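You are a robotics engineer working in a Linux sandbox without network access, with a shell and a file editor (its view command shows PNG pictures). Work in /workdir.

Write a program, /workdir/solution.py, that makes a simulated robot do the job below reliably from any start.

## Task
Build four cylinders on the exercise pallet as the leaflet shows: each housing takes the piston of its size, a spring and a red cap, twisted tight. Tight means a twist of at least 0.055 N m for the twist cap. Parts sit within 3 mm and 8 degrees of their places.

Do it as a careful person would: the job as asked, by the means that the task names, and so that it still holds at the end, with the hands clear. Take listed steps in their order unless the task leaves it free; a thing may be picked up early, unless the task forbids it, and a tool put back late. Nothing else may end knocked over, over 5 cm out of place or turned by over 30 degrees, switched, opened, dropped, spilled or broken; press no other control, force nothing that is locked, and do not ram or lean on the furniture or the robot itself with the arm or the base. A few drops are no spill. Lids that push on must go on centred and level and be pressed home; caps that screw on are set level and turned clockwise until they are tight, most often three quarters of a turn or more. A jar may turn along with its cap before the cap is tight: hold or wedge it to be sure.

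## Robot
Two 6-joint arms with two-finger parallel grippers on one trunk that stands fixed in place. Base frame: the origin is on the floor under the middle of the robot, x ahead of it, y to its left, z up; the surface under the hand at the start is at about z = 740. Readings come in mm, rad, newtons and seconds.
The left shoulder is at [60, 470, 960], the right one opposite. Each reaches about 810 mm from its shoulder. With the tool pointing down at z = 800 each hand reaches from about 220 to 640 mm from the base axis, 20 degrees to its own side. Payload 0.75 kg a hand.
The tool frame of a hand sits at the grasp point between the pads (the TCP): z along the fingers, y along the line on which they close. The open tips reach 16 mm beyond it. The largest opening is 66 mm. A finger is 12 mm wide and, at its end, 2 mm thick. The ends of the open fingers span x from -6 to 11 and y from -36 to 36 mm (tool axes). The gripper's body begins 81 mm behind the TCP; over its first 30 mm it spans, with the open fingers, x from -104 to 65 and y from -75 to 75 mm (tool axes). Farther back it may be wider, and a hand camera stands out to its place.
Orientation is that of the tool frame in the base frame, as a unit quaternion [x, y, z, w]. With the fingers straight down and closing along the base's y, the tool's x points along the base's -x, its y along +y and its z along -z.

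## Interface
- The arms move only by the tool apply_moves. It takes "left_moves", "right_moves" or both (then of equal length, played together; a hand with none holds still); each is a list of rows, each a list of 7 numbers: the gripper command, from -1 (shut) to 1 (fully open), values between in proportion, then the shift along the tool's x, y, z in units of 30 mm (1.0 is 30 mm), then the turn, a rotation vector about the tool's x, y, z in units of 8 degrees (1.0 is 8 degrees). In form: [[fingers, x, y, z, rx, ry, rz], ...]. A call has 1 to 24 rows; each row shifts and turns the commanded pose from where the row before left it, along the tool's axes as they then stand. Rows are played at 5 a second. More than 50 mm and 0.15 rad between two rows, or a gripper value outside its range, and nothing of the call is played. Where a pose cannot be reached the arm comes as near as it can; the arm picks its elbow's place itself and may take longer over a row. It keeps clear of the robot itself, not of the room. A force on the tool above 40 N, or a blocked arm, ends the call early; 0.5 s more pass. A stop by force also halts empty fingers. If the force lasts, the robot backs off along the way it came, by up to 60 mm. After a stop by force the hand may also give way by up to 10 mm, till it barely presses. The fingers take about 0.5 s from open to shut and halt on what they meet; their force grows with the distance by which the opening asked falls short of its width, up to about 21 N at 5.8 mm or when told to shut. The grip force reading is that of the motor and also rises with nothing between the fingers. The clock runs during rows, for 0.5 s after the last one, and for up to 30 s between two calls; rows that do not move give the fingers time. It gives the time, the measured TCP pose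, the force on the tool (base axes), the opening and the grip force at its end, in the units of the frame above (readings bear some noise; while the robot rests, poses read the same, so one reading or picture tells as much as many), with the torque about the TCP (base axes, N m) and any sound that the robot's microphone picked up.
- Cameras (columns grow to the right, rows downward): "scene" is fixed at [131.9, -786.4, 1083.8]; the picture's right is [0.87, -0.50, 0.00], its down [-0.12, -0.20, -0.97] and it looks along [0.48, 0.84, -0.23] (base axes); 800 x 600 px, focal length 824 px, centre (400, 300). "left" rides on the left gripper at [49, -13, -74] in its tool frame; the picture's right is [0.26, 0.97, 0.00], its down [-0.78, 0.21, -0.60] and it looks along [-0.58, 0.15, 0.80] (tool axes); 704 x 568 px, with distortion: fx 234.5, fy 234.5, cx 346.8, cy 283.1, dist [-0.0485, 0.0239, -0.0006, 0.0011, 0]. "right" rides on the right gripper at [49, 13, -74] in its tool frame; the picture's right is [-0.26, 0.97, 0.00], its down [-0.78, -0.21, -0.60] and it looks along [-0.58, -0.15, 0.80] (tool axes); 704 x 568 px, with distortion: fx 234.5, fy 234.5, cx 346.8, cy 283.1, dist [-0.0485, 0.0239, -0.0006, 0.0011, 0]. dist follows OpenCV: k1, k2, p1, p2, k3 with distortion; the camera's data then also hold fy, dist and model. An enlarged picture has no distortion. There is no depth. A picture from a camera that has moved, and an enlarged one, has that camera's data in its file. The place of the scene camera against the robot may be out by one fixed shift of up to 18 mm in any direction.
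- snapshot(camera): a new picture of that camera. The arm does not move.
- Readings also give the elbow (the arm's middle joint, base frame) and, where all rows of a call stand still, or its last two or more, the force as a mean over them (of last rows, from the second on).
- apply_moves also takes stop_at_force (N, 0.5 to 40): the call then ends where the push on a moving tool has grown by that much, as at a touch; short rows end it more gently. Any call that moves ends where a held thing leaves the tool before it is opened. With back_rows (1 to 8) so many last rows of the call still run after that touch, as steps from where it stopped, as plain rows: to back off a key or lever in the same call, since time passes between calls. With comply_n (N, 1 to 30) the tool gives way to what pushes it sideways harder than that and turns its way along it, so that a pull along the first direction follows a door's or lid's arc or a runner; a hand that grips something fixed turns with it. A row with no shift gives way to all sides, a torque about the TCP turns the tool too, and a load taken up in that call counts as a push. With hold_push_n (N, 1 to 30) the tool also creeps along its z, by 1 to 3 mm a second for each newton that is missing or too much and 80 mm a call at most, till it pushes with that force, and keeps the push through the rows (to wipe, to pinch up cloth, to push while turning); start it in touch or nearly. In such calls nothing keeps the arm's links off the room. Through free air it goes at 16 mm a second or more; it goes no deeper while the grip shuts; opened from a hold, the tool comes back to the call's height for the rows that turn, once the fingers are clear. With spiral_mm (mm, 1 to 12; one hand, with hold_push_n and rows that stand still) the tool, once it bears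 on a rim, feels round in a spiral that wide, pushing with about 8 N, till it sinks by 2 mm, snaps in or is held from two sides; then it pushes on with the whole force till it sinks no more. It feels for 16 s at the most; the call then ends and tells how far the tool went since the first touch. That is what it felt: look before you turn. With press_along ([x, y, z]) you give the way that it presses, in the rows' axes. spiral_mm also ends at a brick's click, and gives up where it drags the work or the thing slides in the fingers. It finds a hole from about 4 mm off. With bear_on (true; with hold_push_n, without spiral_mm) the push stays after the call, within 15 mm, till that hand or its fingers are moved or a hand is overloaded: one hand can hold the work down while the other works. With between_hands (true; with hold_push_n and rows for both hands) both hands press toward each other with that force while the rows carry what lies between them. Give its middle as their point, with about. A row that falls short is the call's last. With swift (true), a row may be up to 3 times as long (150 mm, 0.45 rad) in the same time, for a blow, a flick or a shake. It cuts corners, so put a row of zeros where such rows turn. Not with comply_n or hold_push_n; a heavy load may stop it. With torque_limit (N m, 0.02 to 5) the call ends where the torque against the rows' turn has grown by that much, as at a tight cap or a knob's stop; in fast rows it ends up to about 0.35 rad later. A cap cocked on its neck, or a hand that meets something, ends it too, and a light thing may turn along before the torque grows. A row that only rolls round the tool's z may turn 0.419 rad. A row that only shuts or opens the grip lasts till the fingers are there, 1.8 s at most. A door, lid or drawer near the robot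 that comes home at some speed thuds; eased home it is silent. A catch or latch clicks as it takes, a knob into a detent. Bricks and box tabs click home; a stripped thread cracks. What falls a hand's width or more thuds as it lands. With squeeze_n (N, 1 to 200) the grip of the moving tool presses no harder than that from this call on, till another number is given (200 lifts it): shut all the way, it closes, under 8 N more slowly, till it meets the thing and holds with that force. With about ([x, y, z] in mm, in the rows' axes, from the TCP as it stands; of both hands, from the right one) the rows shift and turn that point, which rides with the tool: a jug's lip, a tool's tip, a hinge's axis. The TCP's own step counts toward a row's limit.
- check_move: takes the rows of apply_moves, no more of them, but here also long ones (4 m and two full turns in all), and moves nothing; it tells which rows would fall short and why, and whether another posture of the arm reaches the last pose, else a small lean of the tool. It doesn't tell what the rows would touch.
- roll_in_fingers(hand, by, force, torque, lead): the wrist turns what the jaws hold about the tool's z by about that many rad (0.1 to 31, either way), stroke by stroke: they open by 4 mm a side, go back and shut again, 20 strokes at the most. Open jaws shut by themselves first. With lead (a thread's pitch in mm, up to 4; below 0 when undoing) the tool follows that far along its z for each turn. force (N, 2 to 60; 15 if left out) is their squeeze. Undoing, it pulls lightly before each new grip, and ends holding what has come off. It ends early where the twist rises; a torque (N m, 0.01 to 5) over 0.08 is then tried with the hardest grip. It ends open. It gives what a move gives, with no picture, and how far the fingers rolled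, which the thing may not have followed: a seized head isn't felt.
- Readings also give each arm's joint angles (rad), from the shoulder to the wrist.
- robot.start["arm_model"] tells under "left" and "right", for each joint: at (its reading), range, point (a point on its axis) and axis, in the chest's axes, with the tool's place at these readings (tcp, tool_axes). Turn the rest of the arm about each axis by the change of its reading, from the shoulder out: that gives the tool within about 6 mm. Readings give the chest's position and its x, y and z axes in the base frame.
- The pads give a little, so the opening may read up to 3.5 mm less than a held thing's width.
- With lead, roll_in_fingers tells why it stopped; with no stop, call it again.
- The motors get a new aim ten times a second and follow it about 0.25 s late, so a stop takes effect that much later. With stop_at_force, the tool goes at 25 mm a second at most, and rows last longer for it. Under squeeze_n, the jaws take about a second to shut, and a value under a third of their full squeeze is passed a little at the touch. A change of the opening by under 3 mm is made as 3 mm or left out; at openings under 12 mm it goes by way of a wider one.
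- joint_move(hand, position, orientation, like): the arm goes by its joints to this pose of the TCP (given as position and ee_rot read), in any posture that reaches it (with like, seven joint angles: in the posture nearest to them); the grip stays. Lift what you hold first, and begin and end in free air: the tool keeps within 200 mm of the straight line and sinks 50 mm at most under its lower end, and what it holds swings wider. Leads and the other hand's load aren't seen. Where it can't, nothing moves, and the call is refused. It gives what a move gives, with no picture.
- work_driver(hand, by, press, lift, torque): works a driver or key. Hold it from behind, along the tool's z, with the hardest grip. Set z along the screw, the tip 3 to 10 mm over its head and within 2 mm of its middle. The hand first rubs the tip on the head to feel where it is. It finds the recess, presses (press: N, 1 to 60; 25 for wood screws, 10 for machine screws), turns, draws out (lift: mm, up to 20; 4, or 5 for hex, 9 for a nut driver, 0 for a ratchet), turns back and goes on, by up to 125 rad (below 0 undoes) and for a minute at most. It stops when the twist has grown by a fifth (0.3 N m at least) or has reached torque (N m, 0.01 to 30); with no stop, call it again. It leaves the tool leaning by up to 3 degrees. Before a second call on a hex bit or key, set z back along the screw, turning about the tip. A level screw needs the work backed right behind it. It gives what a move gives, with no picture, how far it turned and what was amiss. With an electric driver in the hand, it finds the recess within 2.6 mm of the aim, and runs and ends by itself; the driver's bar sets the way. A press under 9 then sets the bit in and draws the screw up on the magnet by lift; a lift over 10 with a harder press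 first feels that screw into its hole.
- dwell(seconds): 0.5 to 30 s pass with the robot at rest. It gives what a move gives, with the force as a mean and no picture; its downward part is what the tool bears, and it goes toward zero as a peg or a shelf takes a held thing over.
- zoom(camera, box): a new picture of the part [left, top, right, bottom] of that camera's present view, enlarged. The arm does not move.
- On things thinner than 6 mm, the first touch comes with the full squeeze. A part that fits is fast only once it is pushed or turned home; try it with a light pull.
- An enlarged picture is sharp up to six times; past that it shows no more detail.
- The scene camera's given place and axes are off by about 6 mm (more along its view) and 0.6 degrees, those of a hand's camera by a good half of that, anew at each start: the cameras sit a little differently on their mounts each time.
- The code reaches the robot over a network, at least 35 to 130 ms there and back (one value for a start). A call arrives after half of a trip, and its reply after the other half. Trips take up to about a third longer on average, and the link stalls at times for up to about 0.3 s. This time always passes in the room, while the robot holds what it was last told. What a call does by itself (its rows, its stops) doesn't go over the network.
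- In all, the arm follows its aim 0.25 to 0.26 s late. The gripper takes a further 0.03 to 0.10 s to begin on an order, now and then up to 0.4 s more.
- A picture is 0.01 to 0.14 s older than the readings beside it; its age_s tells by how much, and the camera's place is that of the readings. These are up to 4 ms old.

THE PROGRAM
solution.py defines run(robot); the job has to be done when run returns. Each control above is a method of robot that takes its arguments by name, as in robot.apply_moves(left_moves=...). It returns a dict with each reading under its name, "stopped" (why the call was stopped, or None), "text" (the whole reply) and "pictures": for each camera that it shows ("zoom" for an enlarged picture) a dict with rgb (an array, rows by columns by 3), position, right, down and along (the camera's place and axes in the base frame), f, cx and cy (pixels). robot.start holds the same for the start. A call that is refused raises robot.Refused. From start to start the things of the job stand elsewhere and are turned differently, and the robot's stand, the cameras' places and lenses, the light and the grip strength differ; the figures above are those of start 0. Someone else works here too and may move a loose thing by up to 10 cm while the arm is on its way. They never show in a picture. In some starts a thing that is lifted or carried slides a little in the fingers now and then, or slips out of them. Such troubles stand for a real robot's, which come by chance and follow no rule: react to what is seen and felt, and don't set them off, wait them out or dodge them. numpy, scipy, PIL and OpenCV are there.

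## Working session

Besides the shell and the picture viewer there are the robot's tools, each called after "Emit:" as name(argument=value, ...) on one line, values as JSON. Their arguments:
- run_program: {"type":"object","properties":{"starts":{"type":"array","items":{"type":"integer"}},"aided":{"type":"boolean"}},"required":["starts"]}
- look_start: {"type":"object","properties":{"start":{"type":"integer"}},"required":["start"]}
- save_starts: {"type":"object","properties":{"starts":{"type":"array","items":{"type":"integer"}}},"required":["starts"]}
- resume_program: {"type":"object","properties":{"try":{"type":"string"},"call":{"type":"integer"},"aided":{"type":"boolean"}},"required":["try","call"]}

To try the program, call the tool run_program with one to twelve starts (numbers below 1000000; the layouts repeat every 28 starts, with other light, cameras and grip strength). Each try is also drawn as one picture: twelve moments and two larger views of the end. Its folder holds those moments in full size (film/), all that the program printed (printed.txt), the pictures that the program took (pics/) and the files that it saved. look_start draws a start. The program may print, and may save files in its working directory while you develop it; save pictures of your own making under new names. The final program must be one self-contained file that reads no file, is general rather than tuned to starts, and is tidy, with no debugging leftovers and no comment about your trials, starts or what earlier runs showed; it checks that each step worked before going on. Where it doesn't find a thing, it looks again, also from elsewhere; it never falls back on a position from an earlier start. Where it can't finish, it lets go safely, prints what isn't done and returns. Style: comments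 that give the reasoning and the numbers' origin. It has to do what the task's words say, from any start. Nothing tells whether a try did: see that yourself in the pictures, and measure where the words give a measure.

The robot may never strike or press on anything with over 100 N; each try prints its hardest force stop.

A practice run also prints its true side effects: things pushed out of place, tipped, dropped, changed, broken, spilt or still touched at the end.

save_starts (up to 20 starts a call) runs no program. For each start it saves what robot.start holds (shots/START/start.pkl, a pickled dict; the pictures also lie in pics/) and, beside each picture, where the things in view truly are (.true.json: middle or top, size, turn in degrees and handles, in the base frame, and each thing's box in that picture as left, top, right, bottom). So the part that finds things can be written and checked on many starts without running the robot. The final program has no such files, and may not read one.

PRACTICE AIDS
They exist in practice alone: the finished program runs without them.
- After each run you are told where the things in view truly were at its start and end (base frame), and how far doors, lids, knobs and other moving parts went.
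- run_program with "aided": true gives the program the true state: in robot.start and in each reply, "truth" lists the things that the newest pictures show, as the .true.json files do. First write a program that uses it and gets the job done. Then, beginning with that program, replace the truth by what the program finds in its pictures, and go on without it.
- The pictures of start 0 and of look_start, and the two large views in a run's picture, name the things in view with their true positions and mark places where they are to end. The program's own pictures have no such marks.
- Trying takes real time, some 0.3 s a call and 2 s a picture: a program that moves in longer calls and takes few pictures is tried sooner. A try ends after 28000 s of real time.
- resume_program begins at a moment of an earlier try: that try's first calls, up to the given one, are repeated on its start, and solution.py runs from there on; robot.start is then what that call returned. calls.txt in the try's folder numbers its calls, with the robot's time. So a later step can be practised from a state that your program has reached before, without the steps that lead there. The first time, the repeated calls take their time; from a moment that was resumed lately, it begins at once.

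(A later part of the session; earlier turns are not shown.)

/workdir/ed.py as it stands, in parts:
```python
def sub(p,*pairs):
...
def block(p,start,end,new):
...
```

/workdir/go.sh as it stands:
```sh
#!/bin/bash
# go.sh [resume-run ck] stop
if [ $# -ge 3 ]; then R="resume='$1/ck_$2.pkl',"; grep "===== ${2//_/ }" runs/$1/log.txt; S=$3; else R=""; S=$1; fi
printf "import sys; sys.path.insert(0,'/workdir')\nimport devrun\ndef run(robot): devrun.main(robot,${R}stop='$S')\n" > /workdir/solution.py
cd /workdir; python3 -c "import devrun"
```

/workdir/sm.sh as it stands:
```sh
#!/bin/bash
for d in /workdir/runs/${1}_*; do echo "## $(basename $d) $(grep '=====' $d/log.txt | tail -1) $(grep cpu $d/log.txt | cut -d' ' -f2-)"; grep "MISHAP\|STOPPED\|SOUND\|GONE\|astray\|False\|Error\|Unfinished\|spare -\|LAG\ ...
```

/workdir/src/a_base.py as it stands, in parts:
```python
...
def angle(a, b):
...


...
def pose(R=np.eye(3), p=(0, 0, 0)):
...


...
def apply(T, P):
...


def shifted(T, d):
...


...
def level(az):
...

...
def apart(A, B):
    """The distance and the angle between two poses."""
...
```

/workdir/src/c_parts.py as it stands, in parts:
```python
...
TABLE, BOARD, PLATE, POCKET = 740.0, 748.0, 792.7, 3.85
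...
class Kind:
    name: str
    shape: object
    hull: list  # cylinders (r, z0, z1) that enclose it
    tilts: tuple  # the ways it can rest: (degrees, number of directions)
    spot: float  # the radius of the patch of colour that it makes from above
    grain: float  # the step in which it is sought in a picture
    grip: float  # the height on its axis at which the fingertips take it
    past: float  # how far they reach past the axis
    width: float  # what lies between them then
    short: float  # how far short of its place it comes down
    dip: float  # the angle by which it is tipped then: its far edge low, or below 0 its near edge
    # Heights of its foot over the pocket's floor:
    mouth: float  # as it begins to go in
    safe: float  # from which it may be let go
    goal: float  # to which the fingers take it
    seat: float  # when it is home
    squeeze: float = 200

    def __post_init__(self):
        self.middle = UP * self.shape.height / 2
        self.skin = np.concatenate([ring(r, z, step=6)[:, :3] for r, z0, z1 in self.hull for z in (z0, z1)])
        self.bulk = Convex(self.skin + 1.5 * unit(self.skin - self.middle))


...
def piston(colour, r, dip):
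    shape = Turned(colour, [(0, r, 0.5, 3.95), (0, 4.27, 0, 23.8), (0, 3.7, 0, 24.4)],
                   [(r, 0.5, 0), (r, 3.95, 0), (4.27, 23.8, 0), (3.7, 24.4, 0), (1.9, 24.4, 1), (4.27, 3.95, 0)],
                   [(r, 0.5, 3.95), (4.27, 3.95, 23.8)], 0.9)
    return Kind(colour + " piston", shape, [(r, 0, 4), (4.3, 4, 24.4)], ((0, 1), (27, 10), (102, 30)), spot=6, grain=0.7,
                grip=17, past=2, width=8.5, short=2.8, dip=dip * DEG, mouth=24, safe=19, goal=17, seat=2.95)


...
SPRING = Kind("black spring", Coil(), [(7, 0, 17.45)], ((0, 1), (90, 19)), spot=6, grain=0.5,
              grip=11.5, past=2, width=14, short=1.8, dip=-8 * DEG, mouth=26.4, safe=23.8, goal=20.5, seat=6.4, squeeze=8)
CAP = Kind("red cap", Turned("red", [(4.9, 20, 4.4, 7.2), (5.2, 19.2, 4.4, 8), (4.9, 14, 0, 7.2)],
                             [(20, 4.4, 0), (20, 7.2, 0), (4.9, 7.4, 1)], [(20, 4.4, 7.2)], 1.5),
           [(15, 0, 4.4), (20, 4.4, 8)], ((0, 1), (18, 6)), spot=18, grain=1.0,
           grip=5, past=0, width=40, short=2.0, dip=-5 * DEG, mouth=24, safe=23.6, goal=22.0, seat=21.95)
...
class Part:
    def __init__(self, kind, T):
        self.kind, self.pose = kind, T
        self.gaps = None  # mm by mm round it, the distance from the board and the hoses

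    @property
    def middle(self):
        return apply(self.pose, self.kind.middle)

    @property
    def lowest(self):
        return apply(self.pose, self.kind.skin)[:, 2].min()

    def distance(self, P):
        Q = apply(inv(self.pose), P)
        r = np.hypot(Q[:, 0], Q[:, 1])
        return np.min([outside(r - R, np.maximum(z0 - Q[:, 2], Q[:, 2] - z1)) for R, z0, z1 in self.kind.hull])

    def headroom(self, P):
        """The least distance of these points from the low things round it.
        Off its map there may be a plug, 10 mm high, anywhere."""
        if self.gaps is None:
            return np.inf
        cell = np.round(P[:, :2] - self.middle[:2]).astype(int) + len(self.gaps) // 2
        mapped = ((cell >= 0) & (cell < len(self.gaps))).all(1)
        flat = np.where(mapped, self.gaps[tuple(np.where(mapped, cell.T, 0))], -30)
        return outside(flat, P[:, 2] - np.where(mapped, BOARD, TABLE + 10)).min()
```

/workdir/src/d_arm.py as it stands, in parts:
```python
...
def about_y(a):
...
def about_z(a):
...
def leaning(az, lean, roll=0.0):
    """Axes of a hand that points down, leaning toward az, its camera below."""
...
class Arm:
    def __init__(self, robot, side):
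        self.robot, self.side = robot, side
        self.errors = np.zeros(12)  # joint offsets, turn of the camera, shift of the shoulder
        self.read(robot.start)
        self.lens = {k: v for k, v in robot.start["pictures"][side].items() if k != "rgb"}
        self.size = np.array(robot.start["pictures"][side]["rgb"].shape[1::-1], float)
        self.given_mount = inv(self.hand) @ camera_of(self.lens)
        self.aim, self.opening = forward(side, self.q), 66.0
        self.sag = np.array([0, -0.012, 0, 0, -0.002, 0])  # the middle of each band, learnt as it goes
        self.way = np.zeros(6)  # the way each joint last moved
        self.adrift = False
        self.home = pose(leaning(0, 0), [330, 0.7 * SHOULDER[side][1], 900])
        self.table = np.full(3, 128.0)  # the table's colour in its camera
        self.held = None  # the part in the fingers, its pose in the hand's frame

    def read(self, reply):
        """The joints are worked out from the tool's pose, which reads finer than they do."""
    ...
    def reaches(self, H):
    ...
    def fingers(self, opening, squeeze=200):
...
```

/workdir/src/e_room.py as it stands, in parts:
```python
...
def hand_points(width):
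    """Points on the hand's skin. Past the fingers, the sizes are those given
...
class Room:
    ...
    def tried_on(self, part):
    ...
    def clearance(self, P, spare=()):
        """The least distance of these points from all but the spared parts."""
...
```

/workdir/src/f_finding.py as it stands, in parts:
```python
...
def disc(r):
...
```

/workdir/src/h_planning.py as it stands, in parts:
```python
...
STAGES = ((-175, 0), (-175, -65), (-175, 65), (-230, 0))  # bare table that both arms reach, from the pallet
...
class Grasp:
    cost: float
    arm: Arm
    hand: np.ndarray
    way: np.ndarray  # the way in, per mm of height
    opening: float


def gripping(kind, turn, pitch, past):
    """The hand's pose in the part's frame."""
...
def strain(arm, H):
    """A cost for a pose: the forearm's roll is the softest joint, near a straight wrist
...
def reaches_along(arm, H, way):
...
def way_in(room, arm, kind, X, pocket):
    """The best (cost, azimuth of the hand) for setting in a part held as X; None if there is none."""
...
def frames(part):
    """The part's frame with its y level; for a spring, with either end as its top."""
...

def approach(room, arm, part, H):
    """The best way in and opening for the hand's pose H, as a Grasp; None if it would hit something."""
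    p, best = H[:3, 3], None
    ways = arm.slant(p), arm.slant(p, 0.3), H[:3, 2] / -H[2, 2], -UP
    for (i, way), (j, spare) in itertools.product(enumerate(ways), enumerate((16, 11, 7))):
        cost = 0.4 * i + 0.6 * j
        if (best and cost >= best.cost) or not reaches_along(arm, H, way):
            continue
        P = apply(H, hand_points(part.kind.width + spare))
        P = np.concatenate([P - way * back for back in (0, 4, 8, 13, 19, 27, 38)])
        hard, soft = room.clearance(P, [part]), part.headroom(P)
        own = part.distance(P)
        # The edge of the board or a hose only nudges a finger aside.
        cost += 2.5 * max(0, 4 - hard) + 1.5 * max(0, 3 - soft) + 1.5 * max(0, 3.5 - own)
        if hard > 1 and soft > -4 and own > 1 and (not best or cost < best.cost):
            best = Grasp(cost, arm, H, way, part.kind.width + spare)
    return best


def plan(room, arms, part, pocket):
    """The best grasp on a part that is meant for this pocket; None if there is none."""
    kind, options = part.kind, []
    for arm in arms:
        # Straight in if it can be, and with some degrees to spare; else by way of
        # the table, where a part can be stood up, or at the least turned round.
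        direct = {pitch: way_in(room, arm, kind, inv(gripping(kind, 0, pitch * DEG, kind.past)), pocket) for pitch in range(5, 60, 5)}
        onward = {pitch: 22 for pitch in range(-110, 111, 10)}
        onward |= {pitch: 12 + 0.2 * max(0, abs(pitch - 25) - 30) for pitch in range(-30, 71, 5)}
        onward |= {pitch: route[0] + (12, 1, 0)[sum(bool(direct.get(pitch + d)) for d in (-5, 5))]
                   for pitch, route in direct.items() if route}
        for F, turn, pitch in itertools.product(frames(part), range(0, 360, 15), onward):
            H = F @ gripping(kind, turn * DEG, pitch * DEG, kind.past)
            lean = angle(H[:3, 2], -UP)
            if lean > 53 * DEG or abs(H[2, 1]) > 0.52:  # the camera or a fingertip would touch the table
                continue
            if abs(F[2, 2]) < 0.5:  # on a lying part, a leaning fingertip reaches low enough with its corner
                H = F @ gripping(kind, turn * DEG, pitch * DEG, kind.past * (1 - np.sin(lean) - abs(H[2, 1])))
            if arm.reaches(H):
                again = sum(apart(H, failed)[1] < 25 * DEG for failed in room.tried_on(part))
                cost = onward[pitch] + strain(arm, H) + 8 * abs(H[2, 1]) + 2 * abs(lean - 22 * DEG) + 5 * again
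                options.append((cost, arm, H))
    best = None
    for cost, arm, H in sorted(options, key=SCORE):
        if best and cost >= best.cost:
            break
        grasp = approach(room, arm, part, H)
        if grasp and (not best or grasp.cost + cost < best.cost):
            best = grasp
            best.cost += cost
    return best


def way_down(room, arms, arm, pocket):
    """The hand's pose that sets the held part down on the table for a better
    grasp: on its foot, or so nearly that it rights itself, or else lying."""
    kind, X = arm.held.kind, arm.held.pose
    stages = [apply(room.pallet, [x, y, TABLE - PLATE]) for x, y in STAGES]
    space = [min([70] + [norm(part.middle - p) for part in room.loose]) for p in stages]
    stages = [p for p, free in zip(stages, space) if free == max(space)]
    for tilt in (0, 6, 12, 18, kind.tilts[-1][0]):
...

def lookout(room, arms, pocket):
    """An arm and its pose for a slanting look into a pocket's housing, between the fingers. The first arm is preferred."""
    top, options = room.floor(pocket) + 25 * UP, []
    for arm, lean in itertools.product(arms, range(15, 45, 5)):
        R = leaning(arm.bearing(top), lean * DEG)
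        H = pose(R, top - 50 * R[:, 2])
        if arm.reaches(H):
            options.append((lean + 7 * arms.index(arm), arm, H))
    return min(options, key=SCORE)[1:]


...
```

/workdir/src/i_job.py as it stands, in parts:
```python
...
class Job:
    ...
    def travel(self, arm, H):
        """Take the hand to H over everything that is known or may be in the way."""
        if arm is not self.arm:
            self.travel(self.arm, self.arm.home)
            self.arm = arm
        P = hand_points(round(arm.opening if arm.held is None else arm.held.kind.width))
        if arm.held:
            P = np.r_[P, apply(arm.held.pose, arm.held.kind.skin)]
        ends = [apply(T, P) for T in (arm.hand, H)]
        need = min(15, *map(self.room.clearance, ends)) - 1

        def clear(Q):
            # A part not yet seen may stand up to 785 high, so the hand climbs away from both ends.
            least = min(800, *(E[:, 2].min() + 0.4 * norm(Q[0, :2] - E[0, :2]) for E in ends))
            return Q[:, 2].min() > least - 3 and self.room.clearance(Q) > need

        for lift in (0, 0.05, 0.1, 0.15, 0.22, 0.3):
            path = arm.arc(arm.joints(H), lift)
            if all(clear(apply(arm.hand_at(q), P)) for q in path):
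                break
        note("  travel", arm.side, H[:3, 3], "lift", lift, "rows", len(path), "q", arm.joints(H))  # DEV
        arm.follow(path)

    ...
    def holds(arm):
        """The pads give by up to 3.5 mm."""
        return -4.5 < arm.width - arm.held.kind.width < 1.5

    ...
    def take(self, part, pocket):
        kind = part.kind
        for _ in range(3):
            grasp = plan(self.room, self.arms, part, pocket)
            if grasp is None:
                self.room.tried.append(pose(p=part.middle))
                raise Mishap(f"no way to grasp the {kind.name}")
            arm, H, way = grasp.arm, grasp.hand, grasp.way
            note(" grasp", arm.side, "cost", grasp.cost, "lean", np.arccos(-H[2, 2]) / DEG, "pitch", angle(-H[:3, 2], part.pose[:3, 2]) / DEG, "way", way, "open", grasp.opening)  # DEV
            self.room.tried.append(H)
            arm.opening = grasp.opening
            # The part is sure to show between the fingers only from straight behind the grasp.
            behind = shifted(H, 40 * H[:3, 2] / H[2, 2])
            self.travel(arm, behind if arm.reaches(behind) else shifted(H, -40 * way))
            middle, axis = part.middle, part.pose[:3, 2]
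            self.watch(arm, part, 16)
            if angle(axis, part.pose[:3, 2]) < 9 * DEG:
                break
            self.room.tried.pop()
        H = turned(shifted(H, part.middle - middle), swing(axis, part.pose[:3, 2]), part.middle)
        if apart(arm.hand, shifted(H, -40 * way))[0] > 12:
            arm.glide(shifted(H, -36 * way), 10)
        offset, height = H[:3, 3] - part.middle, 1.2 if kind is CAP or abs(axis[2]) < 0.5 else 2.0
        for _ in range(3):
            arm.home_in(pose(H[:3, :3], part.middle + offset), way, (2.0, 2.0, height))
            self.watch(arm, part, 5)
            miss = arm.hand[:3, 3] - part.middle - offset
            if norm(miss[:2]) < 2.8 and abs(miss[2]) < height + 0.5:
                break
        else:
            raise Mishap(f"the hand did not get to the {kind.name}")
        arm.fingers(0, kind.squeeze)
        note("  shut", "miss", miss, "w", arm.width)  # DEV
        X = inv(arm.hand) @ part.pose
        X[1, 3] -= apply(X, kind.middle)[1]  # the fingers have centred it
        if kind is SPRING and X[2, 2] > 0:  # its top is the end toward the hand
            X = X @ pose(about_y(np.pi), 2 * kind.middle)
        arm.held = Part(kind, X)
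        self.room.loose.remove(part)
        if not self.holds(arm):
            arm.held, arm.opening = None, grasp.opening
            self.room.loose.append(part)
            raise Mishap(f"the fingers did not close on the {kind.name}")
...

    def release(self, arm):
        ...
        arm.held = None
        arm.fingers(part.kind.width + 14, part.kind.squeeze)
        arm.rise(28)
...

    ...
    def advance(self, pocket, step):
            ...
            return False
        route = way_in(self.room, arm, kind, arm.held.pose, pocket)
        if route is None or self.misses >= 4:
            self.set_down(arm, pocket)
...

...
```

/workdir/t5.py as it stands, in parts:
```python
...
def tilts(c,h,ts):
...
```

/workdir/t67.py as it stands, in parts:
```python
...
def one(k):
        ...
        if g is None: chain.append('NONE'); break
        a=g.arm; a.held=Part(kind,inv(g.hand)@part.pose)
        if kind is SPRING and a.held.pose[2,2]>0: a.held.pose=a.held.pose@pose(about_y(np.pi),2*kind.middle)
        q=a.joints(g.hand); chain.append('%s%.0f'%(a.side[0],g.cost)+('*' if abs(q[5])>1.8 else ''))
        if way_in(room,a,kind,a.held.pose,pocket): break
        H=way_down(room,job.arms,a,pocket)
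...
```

```bash
cd /workdir; cat ed.py; cp -r src src_bak_050; cat > e1.py <<'EOF'
from ed import *
sub('c_parts.py',
("""    squeeze: float = 200

""","""    squeeze: float = 200
    makeshifts: tuple = ()  # other grips on it as it lies: (height on its axis, width, degrees from crosswise)

"""),
("""dip=dip * DEG, mouth=24, safe=19, goal=17, seat=2.95)""","""dip=dip * DEG, mouth=24, safe=19, goal=17, seat=2.95,
                makeshifts=((2.2, 2 * r, 0), (12.2, 25, 90)))"""),
("""goal=20.5, seat=6.4, squeeze=8)""","""goal=20.5, seat=6.4,
              squeeze=8, makeshifts=((8.7, 19.3, 90),))"""))
sub('d_arm.py',
("""        self.held = None  # the part in the fingers, its pose in the hand's frame
""","""        self.held = None  # the part in the fingers, its pose in the hand's frame
        self.span = 0.0  # its width between them
"""))
sub('h_planning.py',
("""    opening: float

""","""    span: float
    opening: float

"""),
("""def approach(room, arm, part, H):""","""def proper_grips(room, arm, part, pocket):
    \"\"\"The hand's poses that take the part as it is set in, as (cost of the way onward, pose, width).\"\"\"
    kind = part.kind
    # Straight in if it can be, and with some degrees to spare; else by way of
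    # the table, where a part can be stood up, or at the least turned round.
    direct = {pitch: way_in(room, arm, kind, inv(gripping(kind, 0, pitch * DEG, kind.past)), pocket) for pitch in range(5, 60, 5)}
    onward = {pitch: 22 for pitch in range(-110, 111, 10)}
    onward |= {pitch: 12 + 0.2 * max(0, abs(pitch - 25) - 30) for pitch in range(-30, 71, 5)}
    onward |= {pitch: route[0] + (12, 1, 0)[sum(bool(direct.get(pitch + d)) for d in (-5, 5))]
               for pitch, route in direct.items() if route}
    for F, turn, pitch in itertools.product(frames(part), range(0, 360, 15), onward):
        H = F @ gripping(kind, turn * DEG, pitch * DEG, kind.past)
        lean = angle(H[:3, 2], -UP)
        if lean < 53 * DEG and abs(H[2, 1]) < 0.52:  # else the camera or a fingertip would touch the table
            if part.lies:  # a leaning fingertip then reaches low enough with its corner
                H = F @ gripping(kind, turn * DEG, pitch * DEG, kind.past * (1 - np.sin(lean) - abs(H[2, 1])))
            yield onward[pitch], H, kind.width


def makeshift_grips(part):
    \"\"\"The same for grips that only serve to fetch a lying part from where the hand can hardly turn: end to
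    end, or on a piston's disc. The fingers close on a level line, their lower corners 2.2 mm over the table.\"\"\"
    heading = np.arctan2(part.pose[1, 2], part.pose[0, 2])
    for (height, span, turn), side, askew, lean in itertools.product(
            part.kind.makeshifts if part.lies else (), (0, 180), range(-15, 16, 5), np.arange(5, 50, 5) * DEG):
        az = heading + (turn + side + askew) * DEG
        p = apply(part.pose, UP * height) + 4 * np.sin(lean) * level(az)
        p[2] = max(part.lowest + 2.2 + 5.05 * np.sin(lean), 0 if turn else p[2] - 3)
        yield 25 + 0.02 * askew ** 2, pose(leaning(az, lean), p), span


def approach(room, arm, part, H, span):"""),
("""hand_points(part.kind.width + spare))""","""hand_points(span + spare))"""),
("""Grasp(cost, arm, H, way, part.kind.width + spare)""","""Grasp(cost, arm, H, way, span, span + spare)"""))
block('h_planning.py','def plan(room','def lookout(','''def plan(room, arms, part, pocket):
    """The best grasp on a part that is meant for this pocket; None if there is none."""
    options, best = [], None
    for arm in arms:
        for cost, H, span in (*proper_grips(room, arm, part, pocket), *makeshift_grips(part)):
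            if arm.reaches(H):
                again = sum(apart(H, failed)[1] < 25 * DEG for failed in room.tried_on(part))
                cost += strain(arm, H) + 8 * abs(H[2, 1]) + 2 * abs(angle(H[:3, 2], -UP) - 22 * DEG) + 5 * again
                options.append((cost, arm, H, span))
    for cost, arm, H, span in sorted(options, key=SCORE):
        if best and cost >= best.cost:
            break
        grasp = approach(room, arm, part, H, span)
        if grasp and (not best or grasp.cost + cost < best.cost):
            best = grasp
            best.cost += cost
    return best


def way_down(room, arms, arm, pocket):
    """The hand's pose that sets the held part down on the table for a better
    grasp: on its foot, or so nearly that it rights itself, or else lying."""
    kind, X = arm.held.kind, arm.held.pose
    stages = [apply(room.pallet, [x, y, TABLE - PLATE]) for x, y in STAGES]
    space = [min([70] + [norm(part.middle - p) for part in room.loose]) for p in stages]
    stages = [p for p, free in zip(stages, space) if free == max(space)]
    spin = about_z(-np.arctan2(X[2, 1], X[2, 0]))  # so spun, tipping the part brings the hand upright
    for tilt in (0, 6, 12, 18, kind.tilts[-1][0]):
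        options = []
        for stage in stages if tilt < 45 else stages[:1]:
            parts = [Part(kind, pose(about_z(az * DEG) @ about_y(tilt * DEG) @ spin, stage)) for az in range(0, 360, 20)]
            poses = [shifted(part.pose, UP * (TABLE - part.lowest)) @ inv(X) for part in parts]
            poses = sorted((H for H in poses if reaches_along(arm, H, -UP)
                            and room.clearance(apply(H, hand_points(arm.span + 14))) > 1.2), key=lambda H: strain(arm, H))
            for H in poses if tilt > 45 else poses[:1]:  # a standing part is the same from all sides
                grasp = plan(room, arms, Part(kind, H @ X if tilt > 45 else pose(p=stage)), pocket)
                options.append((strain(arm, H) + (grasp.cost if grasp else 99), H))
        if options:
            return min(options, key=SCORE)[1]
    return None


''')
sub('c_parts.py',("""    def distance(self, P):""","""    @property
    def lies(self):
        return abs(self.pose[2, 2]) < 0.5

    def distance(self, P):"""))
sub('i_job.py',
("arm.opening if arm.held is None else arm.held.kind.width","arm.opening if arm.held is None else arm.span"),
("arm.width - arm.held.kind.width < 1.5","arm.width - arm.span < 1.5"),
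("1.2 if kind is CAP or abs(axis[2]) < 0.5 else 2.0","1.2 if kind is CAP or part.lies else 2.0"),
("        arm.held = Part(kind, X)\n","        arm.held, arm.span = Part(kind, X), grasp.span\n"),
("arm.fingers(part.kind.width + 14, part.kind.squeeze)","arm.fingers(arm.span + 14, part.kind.squeeze)"),
("""        route = way_in(self.room, arm, kind, arm.held.pose, pocket)
        if route is None or""","""        route = arm.span == kind.width and way_in(self.room, arm, kind, arm.held.pose, pocket)
        if not route or"""),
('''"way", way, "open", grasp.opening)''','''"way", way, "span", grasp.span, "open", grasp.opening)'''))
EOF
python3 e1.py; sed -i 's/a.held=Part(kind,inv(g.hand)@part.pose)/a.held=Part(kind,inv(g.hand)@part.pose); a.span=g.span/; s/if way_in(room,a,kind/if g.span==kind.width and way_in(room,a,kind/' t67.py; export OMP_NUM_THREADS=1; time python3 t67.py 144 hard 2>&1 | tail -70
```

```text
def sub(p,*pairs):
    p='/workdir/src/'+p; s=open(p).read()
    for a,b in pairs:
        assert s.count(a)==1,(p,a,s.count(a))
        s=s.replace(a,b)
    open(p,'w').write(s)
def block(p,start,end,new):
    p='/workdir/src/'+p; s=open(p).read(); assert s.count(start)==1,(p,start,s.count(start)); i=s.index(start); j=s.index(end,i) if end else len(s)
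    open(p,'w').write(s[:i]+new+s[j:])
('black spring', 90) Counter({2: 28, 1: 18, 3: 2}) turned 8 time 1.7 max 7.8
     [666. -68.] 0 near right ['NONE']
     [666. -68.] 30 near left ['NONE']
     [666. -68.] 60 far left ['NONE']
     [666. -68.] 90 near right ['NONE']
     [666. -68.] 120 far right ['NONE']
     [666. -68.] 150 far right ['NONE']
     [666. -68.] 180 far right ['NONE']
     [666. -68.] 240 far left ['NONE']
     [666. -68.] 270 near left ['NONE']
     [666. -68.] 300 near right ['NONE']
     [666. -68.] 330 far right ['NONE']
('blue piston', 105) Counter({2: 39, 1: 6, 3: 3}) turned 9 time 3.4 max 6.5
     [646. 131.] 0 far left ['NONE']
     [646. 131.] 210 near right ['NONE']
     [646. 131.] 270 near right ['NONE']
     [696. 191.] 30 near left ['NONE']
     [696. 191.] 60 far left ['NONE']
     [696. 191.] 300 far left ['NONE']
     [696. 191.] 330 far right ['l32', 'NODOWN']
('brass piston', 101) Counter({3: 28, 2: 20}) turned 38 time 4.6 max 9.4
real	4m9.121s
user	7m37.515s
sys	0m0.127s
```

```bash
cd /workdir; ./sm.sh 049 100 2; ./go.sh zzz; cat solution.py; df -h /workdir | tail -1; du -sh runs
```

```text
## 049_start141 #245 ===== 1 near right t 349 real 405 cpu 51.68
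#155 MISHAP the brass piston is not where it was
#248 MISHAP no way to grasp the blue piston

## 049_start142 #360 ===== 2 far left t 529 real 594 cpu 51.53
#76 MISHAP the yellow housing is not where it was
#203   set down 0.47 tilt 101.17

## 049_start143 #670 ===== 2 near right t 964 real 1169 cpu 139.72
#175   down [21.7  3.7 20.3] spare -1.33 tilt [-44.6 -11. ]
#182   set down 0.77 tilt 55.81

## 049_start144 #419 ===== 2 near right t 594 real 707 cpu 116.06
#248 LAG left [63.  -1.5  7.  18.5 -5.3 -3. ] [ 0.3  1.   1.1 -0.6  1.4 -1. ]
#273   set down 0.12 tilt 11.17

import sys; sys.path.insert(0,'/workdir')
import devrun
def run(robot): devrun.main(robot,stop='zzz')
/dev/vda        252G  4.7G   77G   6% /
3.1G	runs
```

Emit:
run_program(starts=[202,203,208,210,215,218,219,197])

```text
start 202: the program ran to its end; ended at 1054 s after 791 calls; force stops 0; side effects: none; picture: runs/050_start202/film.png
truly, at the start (base frame, mm): narrow housing middle [534.0, 274.0, 760.0], turned 76.0 degrees; narrow piston middle [458.0, 213.0, 746.0], turned -53.0 degrees; piston spring middle [666.0, -68.0, 747.0], turned -6.0 degrees; wide housing middle [549.0, 426.0, 760.0], turned 33.0 degrees; wide piston middle [456.0, 439.0, 755.0], turned -18.0 degrees; piston spring middle [663.0, -251.0, 756.0], turned 169.0 degrees; wide housing middle [632.0, 377.0, 760.0], turned 165.0 degrees; wide piston middle [597.0, 237.0, 760.0], turned 100.0 degrees; piston spring middle [442.0, -214.0, 747.0], turned 92.0 degrees; wide housing middle [640.0, 307.0, 760.0], turned -4.0 degrees; wide piston middle [483.0, 398.0, 760.0], turned 158.0 degrees; piston spring middle [448.0, -287.0, 747.0], turned 92.0 degrees; twist cap middle [610.0, -126.0, 762.0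], turned -90.0 degrees; twist cap middle [610.0, -195.0, 762.0], turned -65.0 degrees; twist cap middle [610.0, -265.0, 762.0], turned -40.0 degrees; twist cap middle [610.0, -334.0, 762.0], turned -15.0 degrees
truly, at the end (base frame, mm): narrow housing middle [576.0, 68.0, 801.0], turned 38.0 degrees; narrow piston middle [576.0, 68.0, 804.0], turned -10.0 degrees; piston spring middle [666.0, -68.0, 747.0], turned -6.0 degrees; wide housing middle [576.0, 0.0, 801.0], turned -114.0 degrees; wide piston middle [465.0, 0.0, 804.0], turned -107.0 degrees; piston spring middle [464.0, 70.0, 804.0], turned -165.0 degrees; wide housing middle [465.0, 1.0, 801.0], turned 131.0 degrees; wide piston middle [577.0, 0.0, 804.0], turned 14.0 degrees; piston spring middle [576.0, 68.0, 804.0], turned -140.0 degrees; wide housing middle [465.0, 68.0, 801.0], turned -34.0 degrees; wide piston middle [465.0, 69.0, 804.0], turned 103.0 degrees; piston spring middle [578.0, -1.0, 804.0], turned -146.0 degrees; twist cap middle [610.0, -126.0, 762.0], turned -90.0 degrees; twist cap middle [610.0, -195.0, 762.0], turned -65.0 degrees; twist cap middle [610.0, -265.0, 762.0], turned -40.0 degrees; cap board middle [565.0, -230.0, 753.0], turned -90.0 degrees
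stop
calls 791 real 1401

start 203: the program ran to its end; ended at 928 s after 675 calls; force stops 0; side effects: cy cap is still touched; picture: runs/050_start203/film.png
truly, at the start (base frame, mm): narrow housing middle [466.0, 450.0, 758.0], turned 1.0 degrees; narrow piston middle [691.0, 281.0, 746.0], turned 90.0 degrees; piston spring middle [565.0, -287.0, 756.0], turned 83.0 degrees; wide housing middle [637.0, 196.0, 760.0], turned 174.0 degrees; wide piston middle [602.0, 262.0, 760.0], turned -33.0 degrees; piston spring middle [495.0, -167.0, 756.0], turned -9.0 degrees; wide housing middle [619.0, 349.0, 760.0], turned -70.0 degrees; wide piston middle [435.0, 383.0, 747.0], turned -94.0 degrees; piston spring middle [518.0, -255.0, 756.0], turned 90.0 degrees; wide housing middle [457.0, 201.0, 759.0], turned 91.0 degrees; wide piston middle [476.0, 264.0, 760.0], turned 27.0 degrees; piston spring middle [465.0, -315.0, 747.0], turned -105.0 degrees; twist cap middle [624.0, -135.0, 762.0], turned -89.0 degrees; twist cap middle [625.0, -205.0, 762.0], turned -64.0 degrees; twist cap middle [626.0, -274.0, 762.0], turned -39.0 degrees; twist cap middle [628.0, -344.0, 762.0], turned -14.0 degrees
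truly, at the end (base frame, mm): narrow housing middle [576.0, 68.0, 801.0], turned -115.0 degrees; narrow piston middle [576.0, 68.0, 804.0], turned -77.0 degrees; piston spring middle [467.0, 2.0, 804.0], turned 115.0 degrees; wide housing middle [576.0, 0.0, 801.0], turned 134.0 degrees; wide piston middle [466.0, 69.0, 804.0], turned -59.0 degrees; piston spring middle [576.0, 68.0, 804.0], turned 33.0 degrees; wide housing middle [465.0, 1.0, 801.0], turned -119.0 degrees; wide piston middle [466.0, 1.0, 804.0], turned 134.0 degrees; wide housing middle [466.0, 68.0, 801.0], turned 47.0 degrees; wide piston middle [575.0, 1.0, 804.0], turned 134.0 degrees; twist cap middle [624.0, -135.0, 762.0], turned -89.0 degrees; twist cap middle [625.0, -205.0, 762.0], turned -64.0 degrees; twist cap middle [576.0, 68.0, 814.0], turned -17.0 degrees; twist cap middle [628.0, -344.0, 762.0], turned -14.0 degrees; exercise pallet middle [521.0, 34.0, 772.0], turned -90.0 degrees; pallet fixture middle [520.0, 35.0, 755.0], turned -90.0 degrees
stop
calls 675 real 1290

start 208: the program ran to its end; ended at 273 s after 186 calls; force stops 0; side effects: cy piston is still touched; picture: runs/050_start208/film.png
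truly, at the start (base frame, mm): narrow housing middle [471.0, 285.0, 760.0], turned 147.0 degrees; narrow piston middle [677.0, 161.0, 746.0], turned 117.0 degrees; piston spring middle [670.0, -173.0, 756.0], turned -35.0 degrees; wide housing middle [638.0, 411.0, 760.0], turned 146.0 degrees; wide piston middle [477.0, 227.0, 760.0], turned 90.0 degrees; piston spring middle [562.0, -393.0, 747.0], turned 1.0 degrees; wide housing middle [544.0, 395.0, 760.0], turned -60.0 degrees; wide piston middle [470.0, 377.0, 760.0], turned -80.0 degrees; piston spring middle [456.0, -226.0, 748.0], turned -31.0 degrees; wide housing middle [579.0, 259.0, 760.0], turned 131.0 degrees; wide piston middle [623.0, 315.0, 760.0], turned -92.0 degrees; piston spring middle [530.0, -214.0, 756.0], turned -113.0 degrees; twist cap middle [617.0, -134.0, 762.0], turned -91.0 degrees; twist cap middle [615.0, -204.0, 762.0], turned -66.0 degrees; twist cap middle [614.0, -274.0, 762.0], turned -41.0 degrees; twist cap middle [612.0, -343.0, 762.0], turned -16.0 degrees
truly, at the end (base frame, mm): narrow housing middle [576.0, 68.0, 801.0], turned -101.0 degrees; narrow piston middle [672.0, 165.0, 770.0], turned 108.0 degrees; piston spring middle [670.0, -173.0, 756.0], turned -35.0 degrees; wide housing middle [576.0, 0.0, 801.0], turned 60.0 degrees; piston spring middle [562.0, -393.0, 747.0], turned 1.0 degrees; wide housing middle [465.0, 0.0, 801.0], turned -94.0 degrees; wide piston middle [468.0, 380.0, 760.0], turned -80.0 degrees; piston spring middle [456.0, -226.0, 748.0], turned -31.0 degrees; wide housing middle [464.0, 68.0, 801.0], turned 116.0 degrees; wide piston middle [621.0, 316.0, 760.0], turned -92.0 degrees; piston spring middle [530.0, -214.0, 756.0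], turned -113.0 degrees; twist cap middle [617.0, -134.0, 762.0], turned -91.0 degrees; twist cap middle [615.0, -204.0, 762.0], turned -66.0 degrees; twist cap middle [614.0, -274.0, 762.0], turned -41.0 degrees; twist cap middle [612.0, -343.0, 762.0], turned -16.0 degrees; housing board middle [557.0, 281.0, 744.0], turned -93.0 degrees
"/workdir/src/i_job.py", line 261, in set_down
    raise Unfinished(f"there is no place to set the {arm.held.kind.name} down")
g_calibration.Unfinished: there is no place to set the brass piston down

calls 186 real 398

start 210: the program ran to its end; ended at 983 s after 707 calls; force stops 0; side effects: none; picture: runs/050_start210/film.png
truly, at the start (base frame, mm): narrow housing middle [454.0, 283.0, 758.0], turned -128.0 degrees; narrow piston middle [479.0, 352.0, 760.0], turned -155.0 degrees; piston spring middle [536.0, -167.0, 756.0], turned 127.0 degrees; wide housing middle [481.0, 410.0, 760.0], turned -139.0 degrees; wide piston middle [699.0, 332.0, 747.0], turned -109.0 degrees; piston spring middle [656.0, -375.0, 756.0], turned 88.0 degrees; wide housing middle [558.0, 407.0, 760.0], turned -28.0 degrees; wide piston middle [611.0, 212.0, 760.0], turned -62.0 degrees; piston spring middle [492.0, -227.0, 756.0], turned 18.0 degrees; wide housing middle [606.0, 307.0, 760.0], turned 104.0 degrees; wide piston middle [641.0, 422.0, 760.0], turned -168.0 degrees; piston spring middle [462.0, -308.0, 756.0], turned -162.0 degrees; twist cap middle [606.0, -144.0, 762.0], turned -90.0 degrees; twist cap middle [606.0, -213.0, 762.0], turned -65.0 degrees; twist cap middle [606.0, -283.0, 762.0], turned -40.0 degrees; twist cap middle [606.0, -352.0, 762.0], turned -15.0 degrees
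truly, at the end (base frame, mm): narrow housing middle [577.0, 68.0, 801.0], turned -16.0 degrees; narrow piston middle [576.0, 67.0, 804.0], turned -73.0 degrees; piston spring middle [576.0, 67.0, 804.0], turned 141.0 degrees; wide housing middle [576.0, 0.0, 801.0], turned -31.0 degrees; wide piston middle [464.0, 0.0, 804.0], turned -64.0 degrees; piston spring middle [465.0, 1.0, 804.0], turned 136.0 degrees; wide housing middle [464.0, 0.0, 801.0], turned -70.0 degrees; wide piston middle [576.0, 0.0, 804.0], turned -43.0 degrees; piston spring middle [577.0, 1.0, 804.0], turned 74.0 degrees; wide housing middle [466.0, 68.0, 801.0], turned 89.0 degrees; wide piston middle [466.0, 69.0, 804.0], turned 162.0 degrees; twist cap middle [577.0, 68.0, 814.0], turned -98.0 degrees; twist cap middle [606.0, -213.0, 762.0], turned -65.0 degrees; twist cap middle [606.0, -283.0, 762.0], turned -40.0 degrees; twist cap middle [606.0, -352.0, 762.0], turned -15.0 degrees; exercise pallet middle [521.0, 34.0, 772.0], turned -90.0 degrees
stop
calls 707 real 1303

start 215: the program ran to its end; ended at 597 s after 413 calls; force stops 0; side effects: none; picture: runs/050_start215/film.png
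truly, at the start (base frame, mm): narrow housing middle [677.0, 424.0, 758.0], turned 78.0 degrees; narrow piston middle [575.0, 334.0, 760.0], turned 157.0 degrees; piston spring middle [537.0, -163.0, 756.0], turned -171.0 degrees; wide housing middle [471.0, 260.0, 760.0], turned 130.0 degrees; wide piston middle [611.0, 395.0, 760.0], turned 62.0 degrees; piston spring middle [525.0, -195.0, 756.0], turned -90.0 degrees; wide housing middle [578.0, 451.0, 758.0], turned -103.0 degrees; wide piston middle [646.0, 131.0, 747.0], turned -164.0 degrees; piston spring middle [431.0, -230.0, 748.0], turned 154.0 degrees; wide housing middle [624.0, 339.0, 760.0], turned -79.0 degrees; wide piston middle [472.0, 200.0, 760.0], turned -71.0 degrees; piston spring middle [492.0, -283.0, 756.0], turned 82.0 degrees; twist cap middle [610.0, -126.0, 762.0], turned -90.0 degrees; twist cap middle [610.0, -195.0, 762.0], turned -65.0 degrees; twist cap middle [610.0, -265.0, 762.0], turned -40.0 degrees; twist cap middle [610.0, -335.0, 762.0], turned -15.0 degrees
truly, at the end (base frame, mm): narrow housing middle [577.0, 68.0, 801.0], turned 41.0 degrees; narrow piston middle [576.0, 68.0, 804.0], turned 170.0 degrees; piston spring middle [537.0, -163.0, 756.0], turned -171.0 degrees; wide housing middle [576.0, 0.0, 801.0], turned -108.0 degrees; wide piston middle [465.0, 68.0, 804.0], turned 19.0 degrees; piston spring middle [525.0, -195.0, 756.0], turned -90.0 degrees; wide housing middle [465.0, 0.0, 801.0], turned 119.0 degrees; wide piston middle [466.0, 0.0, 804.0], turned -17.0 degrees; piston spring middle [431.0, -230.0, 748.0], turned 154.0 degrees; wide housing middle [465.0, 68.0, 801.0], turned -108.0 degrees; wide piston middle [575.0, 0.0, 804.0],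 turned 19.0 degrees; piston spring middle [492.0, -283.0, 756.0], turned 82.0 degrees; twist cap middle [610.0, -126.0, 762.0], turned -90.0 degrees; twist cap middle [610.0, -195.0, 762.0], turned -65.0 degrees; twist cap middle [610.0, -265.0, 762.0], turned -40.0 degrees; twist cap middle [610.0, -335.0, 762.0], turned -15.0 degrees
stop
calls 413 real 814

start 218: the program ran to its end; ended at 351 s after 246 calls; force stops 0; side effects: cy piston is still touched; picture: runs/050_start218/film.png
truly, at the start (base frame, mm): narrow housing middle [543.0, 267.0, 760.0], turned -53.0 degrees; narrow piston middle [662.0, 263.0, 760.0], turned 38.0 degrees; piston spring middle [520.0, -157.0, 756.0], turned 7.0 degrees; wide housing middle [481.0, 198.0, 760.0], turned 168.0 degrees; wide piston middle [696.0, 191.0, 747.0], turned -104.0 degrees; piston spring middle [551.0, -303.0, 756.0], turned 2.0 degrees; wide housing middle [580.0, 387.0, 760.0], turned 136.0 degrees; wide piston middle [625.0, 260.0, 760.0], turned 22.0 degrees; piston spring middle [511.0, -276.0, 756.0], turned 132.0 degrees; wide housing middle [469.0, 377.0, 760.0], turned 53.0 degrees; wide piston middle [484.0, 326.0, 760.0], turned 90.0 degrees; piston spring middle [403.0, -237.0, 748.0], turned -34.0 degrees; twist cap middle [613.0, -126.0, 762.0], turned -88.0 degrees; twist cap middle [616.0, -196.0, 762.0], turned -63.0 degrees; twist cap middle [619.0, -266.0, 762.0], turned -38.0 degrees; twist cap middle [622.0, -335.0, 762.0], turned -13.0 degrees
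truly, at the end (base frame, mm): narrow housing middle [575.0, 68.0, 801.0], turned -90.0 degrees; narrow piston middle [575.0, 68.0, 804.0], turned 19.0 degrees; piston spring middle [520.0, -157.0, 756.0], turned 7.0 degrees; wide housing middle [576.0, 0.0, 801.0], turned -97.0 degrees; wide piston middle [696.0, 192.0, 777.0], turned -110.0 degrees; piston spring middle [551.0, -303.0, 756.0], turned 2.0 degrees; wide housing middle [465.0, 0.0, 801.0], turned 102.0 degrees; wide piston middle [466.0, 67.0, 804.0], turned -5.0 degrees; piston spring middle [511.0, -276.0, 756.0], turned 132.0 degrees; wide housing middle [465.0, 68.0, 801.0], turned 22.0 degrees; wide piston middle [576.0, 0.0, 804.0], turned -163.0 degrees; twist cap middle [613.0, -126.0, 762.0], turned -88.0 degrees; twist cap middle [616.0, -196.0, 762.0], turned -63.0 degrees; twist cap middle [619.0, -266.0, 762.0], turned -38.0 degrees; twist cap middle [622.0, -335.0, 762.0], turned -13.0 degrees; housing board middle [565.0, 300.0, 744.0], turned -90.0 degrees
 "/workdir/src/i_job.py", line 261, in set_down
    raise Unfinished(f"there is no place to set the {arm.held.kind.name} down")
g_calibration.Unfinished: there is no place to set the blue piston down

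calls 246 real 481

start 219: the program ran to its end; ended at 470 s after 332 calls; force stops 0; side effects: none; picture: runs/050_start219/film.png
truly, at the start (base frame, mm): narrow housing middle [546.0, 386.0, 760.0], turned -140.0 degrees; narrow piston middle [649.0, 131.0, 746.0], turned -35.0 degrees; piston spring middle [531.0, -138.0, 756.0], turned 134.0 degrees; wide housing middle [615.0, 407.0, 760.0], turned -127.0 degrees; wide piston middle [676.0, 330.0, 755.0], turned -132.0 degrees; piston spring middle [539.0, -245.0, 756.0], turned 10.0 degrees; wide housing middle [454.0, 367.0, 758.0], turned -90.0 degrees; wide piston middle [517.0, 186.0, 760.0], turned -85.0 degrees; piston spring middle [395.0, -330.0, 748.0], turned 47.0 degrees; wide housing middle [455.0, 434.0, 758.0], turned 70.0 degrees; wide piston middle [489.0, 292.0, 760.0], turned -169.0 degrees; piston spring middle [481.0, -216.0, 756.0], turned 107.0 degrees; twist cap middle [610.0, -126.0, 762.0], turned -90.0 degrees; twist cap middle [610.0, -195.0, 762.0], turned -65.0 degrees; twist cap middle [610.0, -265.0, 762.0], turned -40.0 degrees; twist cap middle [610.0, -335.0, 762.0], turned -15.0 degrees
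truly, at the end (base frame, mm): narrow housing middle [577.0, 68.0, 801.0], turned 153.0 degrees; narrow piston middle [669.0, 130.0, 746.0], turned 13.0 degrees; wide housing middle [576.0, 0.0, 801.0], turned 145.0 degrees; wide piston middle [676.0, 330.0, 755.0], turned -132.0 degrees; piston spring middle [539.0, -245.0, 756.0], turned 10.0 degrees; wide housing middle [465.0, 68.0, 801.0], turned 28.0 degrees; wide piston middle [517.0, 186.0, 760.0], turned -85.0 degrees; piston spring middle [395.0, -330.0, 748.0], turned 47.0 degrees; wide housing middle [465.0, 0.0, 801.0], turned 159.0 degrees; wide piston middle [489.0, 292.0, 760.0], turned -169.0 degrees; twist cap middle [610.0, -126.0, 762.0], turned -90.0 degrees; twist cap middle [610.0, -195.0, 762.0], turned -65.0 degrees; twist cap middle [610.0, -265.0, 762.0], turned -40.0 degrees; twist cap middle [610.0, -335.0, 762.0], turned -15.0 degrees; cylinder leaflet middle [800.0, 80.0, 873.0], turned -93.0 degrees; exercise pallet middle [521.0, 35.0, 772.0], turned -90.0 degrees
stop
calls 332 real 699

start 197: the program ran to its end; ended at 896 s after 674 calls; force stops 0; side effects: cy housing is still touched; cy cap is still touched; picture: runs/050_start197/film.png
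truly, at the start (base frame, mm): narrow housing middle [635.0, 418.0, 760.0], turned 81.0 degrees; narrow piston middle [485.0, 358.0, 760.0], turned 154.0 degrees; piston spring middle [504.0, -177.0, 756.0], turned -130.0 degrees; wide housing middle [483.0, 230.0, 760.0], turned -176.0 degrees; wide piston middle [677.0, 251.0, 755.0], turned 124.0 degrees; piston spring middle [553.0, -329.0, 756.0], turned -79.0 degrees; wide housing middle [542.0, 342.0, 760.0], turned -61.0 degrees; wide piston middle [612.0, 284.0, 760.0], turned -90.0 degrees; piston spring middle [498.0, -277.0, 756.0], turned 136.0 degrees; wide housing middle [629.0, 190.0, 760.0], turned 35.0 degrees; wide piston middle [454.0, 440.0, 755.0], turned -48.0 degrees; piston spring middle [483.0, -233.0, 756.0], turned -29.0 degrees; twist cap middle [602.0, -132.0, 762.0], turned -88.0 degrees; twist cap middle [604.0, -201.0, 762.0], turned -63.0 degrees; twist cap middle [606.0, -271.0, 762.0], turned -38.0 degrees; twist cap middle [608.0, -340.0, 762.0], turned -13.0 degrees
truly, at the end (base frame, mm): narrow housing middle [580.0, 65.0, 805.0], turned 38.0 degrees; narrow piston middle [580.0, 65.0, 808.0], turned -87.0 degrees; wide housing middle [576.0, 0.0, 801.0], turned -69.0 degrees; wide piston middle [466.0, 69.0, 804.0], turned 77.0 degrees; piston spring middle [466.0, 2.0, 804.0], turned -46.0 degrees; wide housing middle [465.0, 1.0, 801.0], turned -96.0 degrees; wide piston middle [576.0, 0.0, 804.0], turned 176.0 degrees; piston spring middle [466.0, 68.0, 804.0], turned 160.0 degrees; wide housing middle [466.0, 68.0, 801.0], turned 20.0 degrees; wide piston middle [465.0, 2.0, 804.0], turned -106.0 degrees; piston spring middle [577.0, 1.0, 804.0], turned -63.0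 degrees; twist cap middle [579.0, 66.0, 818.0], turned -75.0 degrees; twist cap middle [604.0, -201.0, 762.0], turned -63.0 degrees; twist cap middle [606.0, -271.0, 762.0], turned -38.0 degrees; twist cap middle [608.0, -341.0, 762.0], turned -13.0 degrees; exercise pallet middle [521.0, 34.0, 772.0], turned -90.0 degrees
stop
calls 674 real 1294
```

```bash
cd /workdir; ./sm.sh 050 130 12
```

```text
## 050_start197 #503 ===== 3 far left t 689 real 981 cpu 107.34
#231   GONE blue piston [451.6 442.  757.1]
#242   GONE blue piston [451.  442.3 755.7]
#312 LAG left [ -0.1 -39.4  45.3  -1.3 -17.9  -0.4] [-0.6  1.   0.5 -0.   1.1  0. ] time_s: 437.3 left_position: [622.3, 75.2, 896
#337   set down 0.99 tilt 2.50
#390   set down 0.38 tilt 0.66
#519   set down -0.07 tilt 0.83
#561  seated? red cap False 0.88 [ 0.1 -0.  -2.2] tilt 0.45
#564  seated? red cap False 0.87 [ 0.  -0.1 -2.4] tilt 0.16
#565  astray 0.86 [-1.4  0.1 21.6] tilt 0.21
#587  seated? red cap False 0.89 [ 0.2 -0.2 -2.6] tilt 0.23
#593  seated? red cap False 0.89 [ 0.3 -0.  -2.3] tilt 0.45
#608  seated? red cap False 0.88 [ 0.4 -0.1 -2.6] tilt 0.50

## 050_start202 #620 ===== 2 near right t 892 real 1158 cpu 182.60
#231   set down 0.47 tilt 99.31
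#254   set down 0.23 tilt 5.63
#342   GONE blue piston [452.5 440.5 756.8]
#352   GONE blue piston [451.2 441.  756. ]
#360   GONE blue piston [451.4 441.  756.4]
#454   set down 0.34 tilt 3.76
#500   set down -0.19 tilt 5.32
#549   set down -0.08 tilt 18.13
#592 MISHAP no way to grasp the black spring

## 050_start203 #504 ===== 3 far left t 725 real 989 cpu 103.48
#124 MISHAP the green housing is not where it was
#161 MISHAP the brass piston is not where it was
#189   set down 0.30 tilt 102.77
#211   set down 0.09 tilt 6.34
#317   set down -0.12 tilt 9.27
#363   set down 0.55 tilt 1.01
#393  seated? black spring False 0.68 [-0.2 -0.1 -0.2] tilt 0.00
#444   set down 0.12 tilt 18.70
#522   set down 0.57 tilt 1.09
#566  seated? red cap False 0.88 [ 0.2  0.  -2.4] tilt 0.33
#569  seated? red cap False 0.88 [ 0.4 -0.1 -3.2] tilt 0.27
#570  astray 0.85 [-1.3  0.4 20.6] tilt 0.35

## 050_start208 #143 ===== 1 far left t 216 real 312 cpu 36.10
#146 MISHAP no way to grasp the brass piston
#152 MISHAP the brass piston is not where it was
#157 MISHAP no way to grasp the brass piston
#171 MISHAP the brass piston is not where it was
    raise Unfinished(f"there is no place to set the {arm.held.kind.name} down")
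g_calibration.Unfinished: there is no place to set the brass piston down

## 050_start210 #536 ===== 3 far left t 769 real 1001 cpu 128.37
#40 LAG left [ -0.9 -26.3  47.6   0.1 -23.8   3.5] [-0.4  1.   0.5  0.1  1.5 -0. ] time_s: 74.5 left_position: [629.8, 266.0, 917.
#53   GONE silver housing [461.6 279.  759.6]
#237   set down -0.90 tilt 102.58
#255   set down 0.16 tilt 102.60
#303   set down -0.41 tilt 102.96
#322   set down 0.04 tilt 102.00
#343   set down 0.40 tilt 11.10
#403   set down 0.45 tilt 0.82
#551   set down 0.60 tilt 1.70
#582  seated? red cap False 0.81 [ 0.7 -0.1 -2.3] tilt 0.67
#598  seated? red cap False 0.83 [-0.1 -0.2 -2.4] tilt 0.74
#624  seated? red cap False 0.82 [ 0.3 -0.4 -3.3] tilt 0.23
8.58 3|
## 050_start215 #242 ===== 1 near right t 348 real 490 cpu 98.16
#213 MISHAP no way to grasp the blue piston
#326   set down 0.18 tilt 102.85
#344   set down 0.28 tilt 102.34
#363   set down -0.15 tilt 101.39
#386   set down 0.58 tilt 10.61

## 050_start218 #236 ===== 1 near right t 334 real 463 cpu 35.71
#91   down [ 0.7 -0.5  4.5] spare -1.58 tilt [10.5 -0.2]
    raise Unfinished(f"there is no place to set the {arm.held.kind.name} down")
g_calibration.Unfinished: there is no place to set the blue piston down

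## 050_start219 #161 ===== 1 far left t 247 real 354 cpu 88.22
#67   down [ 0.6 -0.2  5.5] spare -2.54 tilt [ 3.3 -0.4]
#172 MISHAP the fingers did not close on the brass piston
#176   GONE brass piston [648.7 127.8 746.5]
#254 MISHAP no way to grasp the brass piston
```

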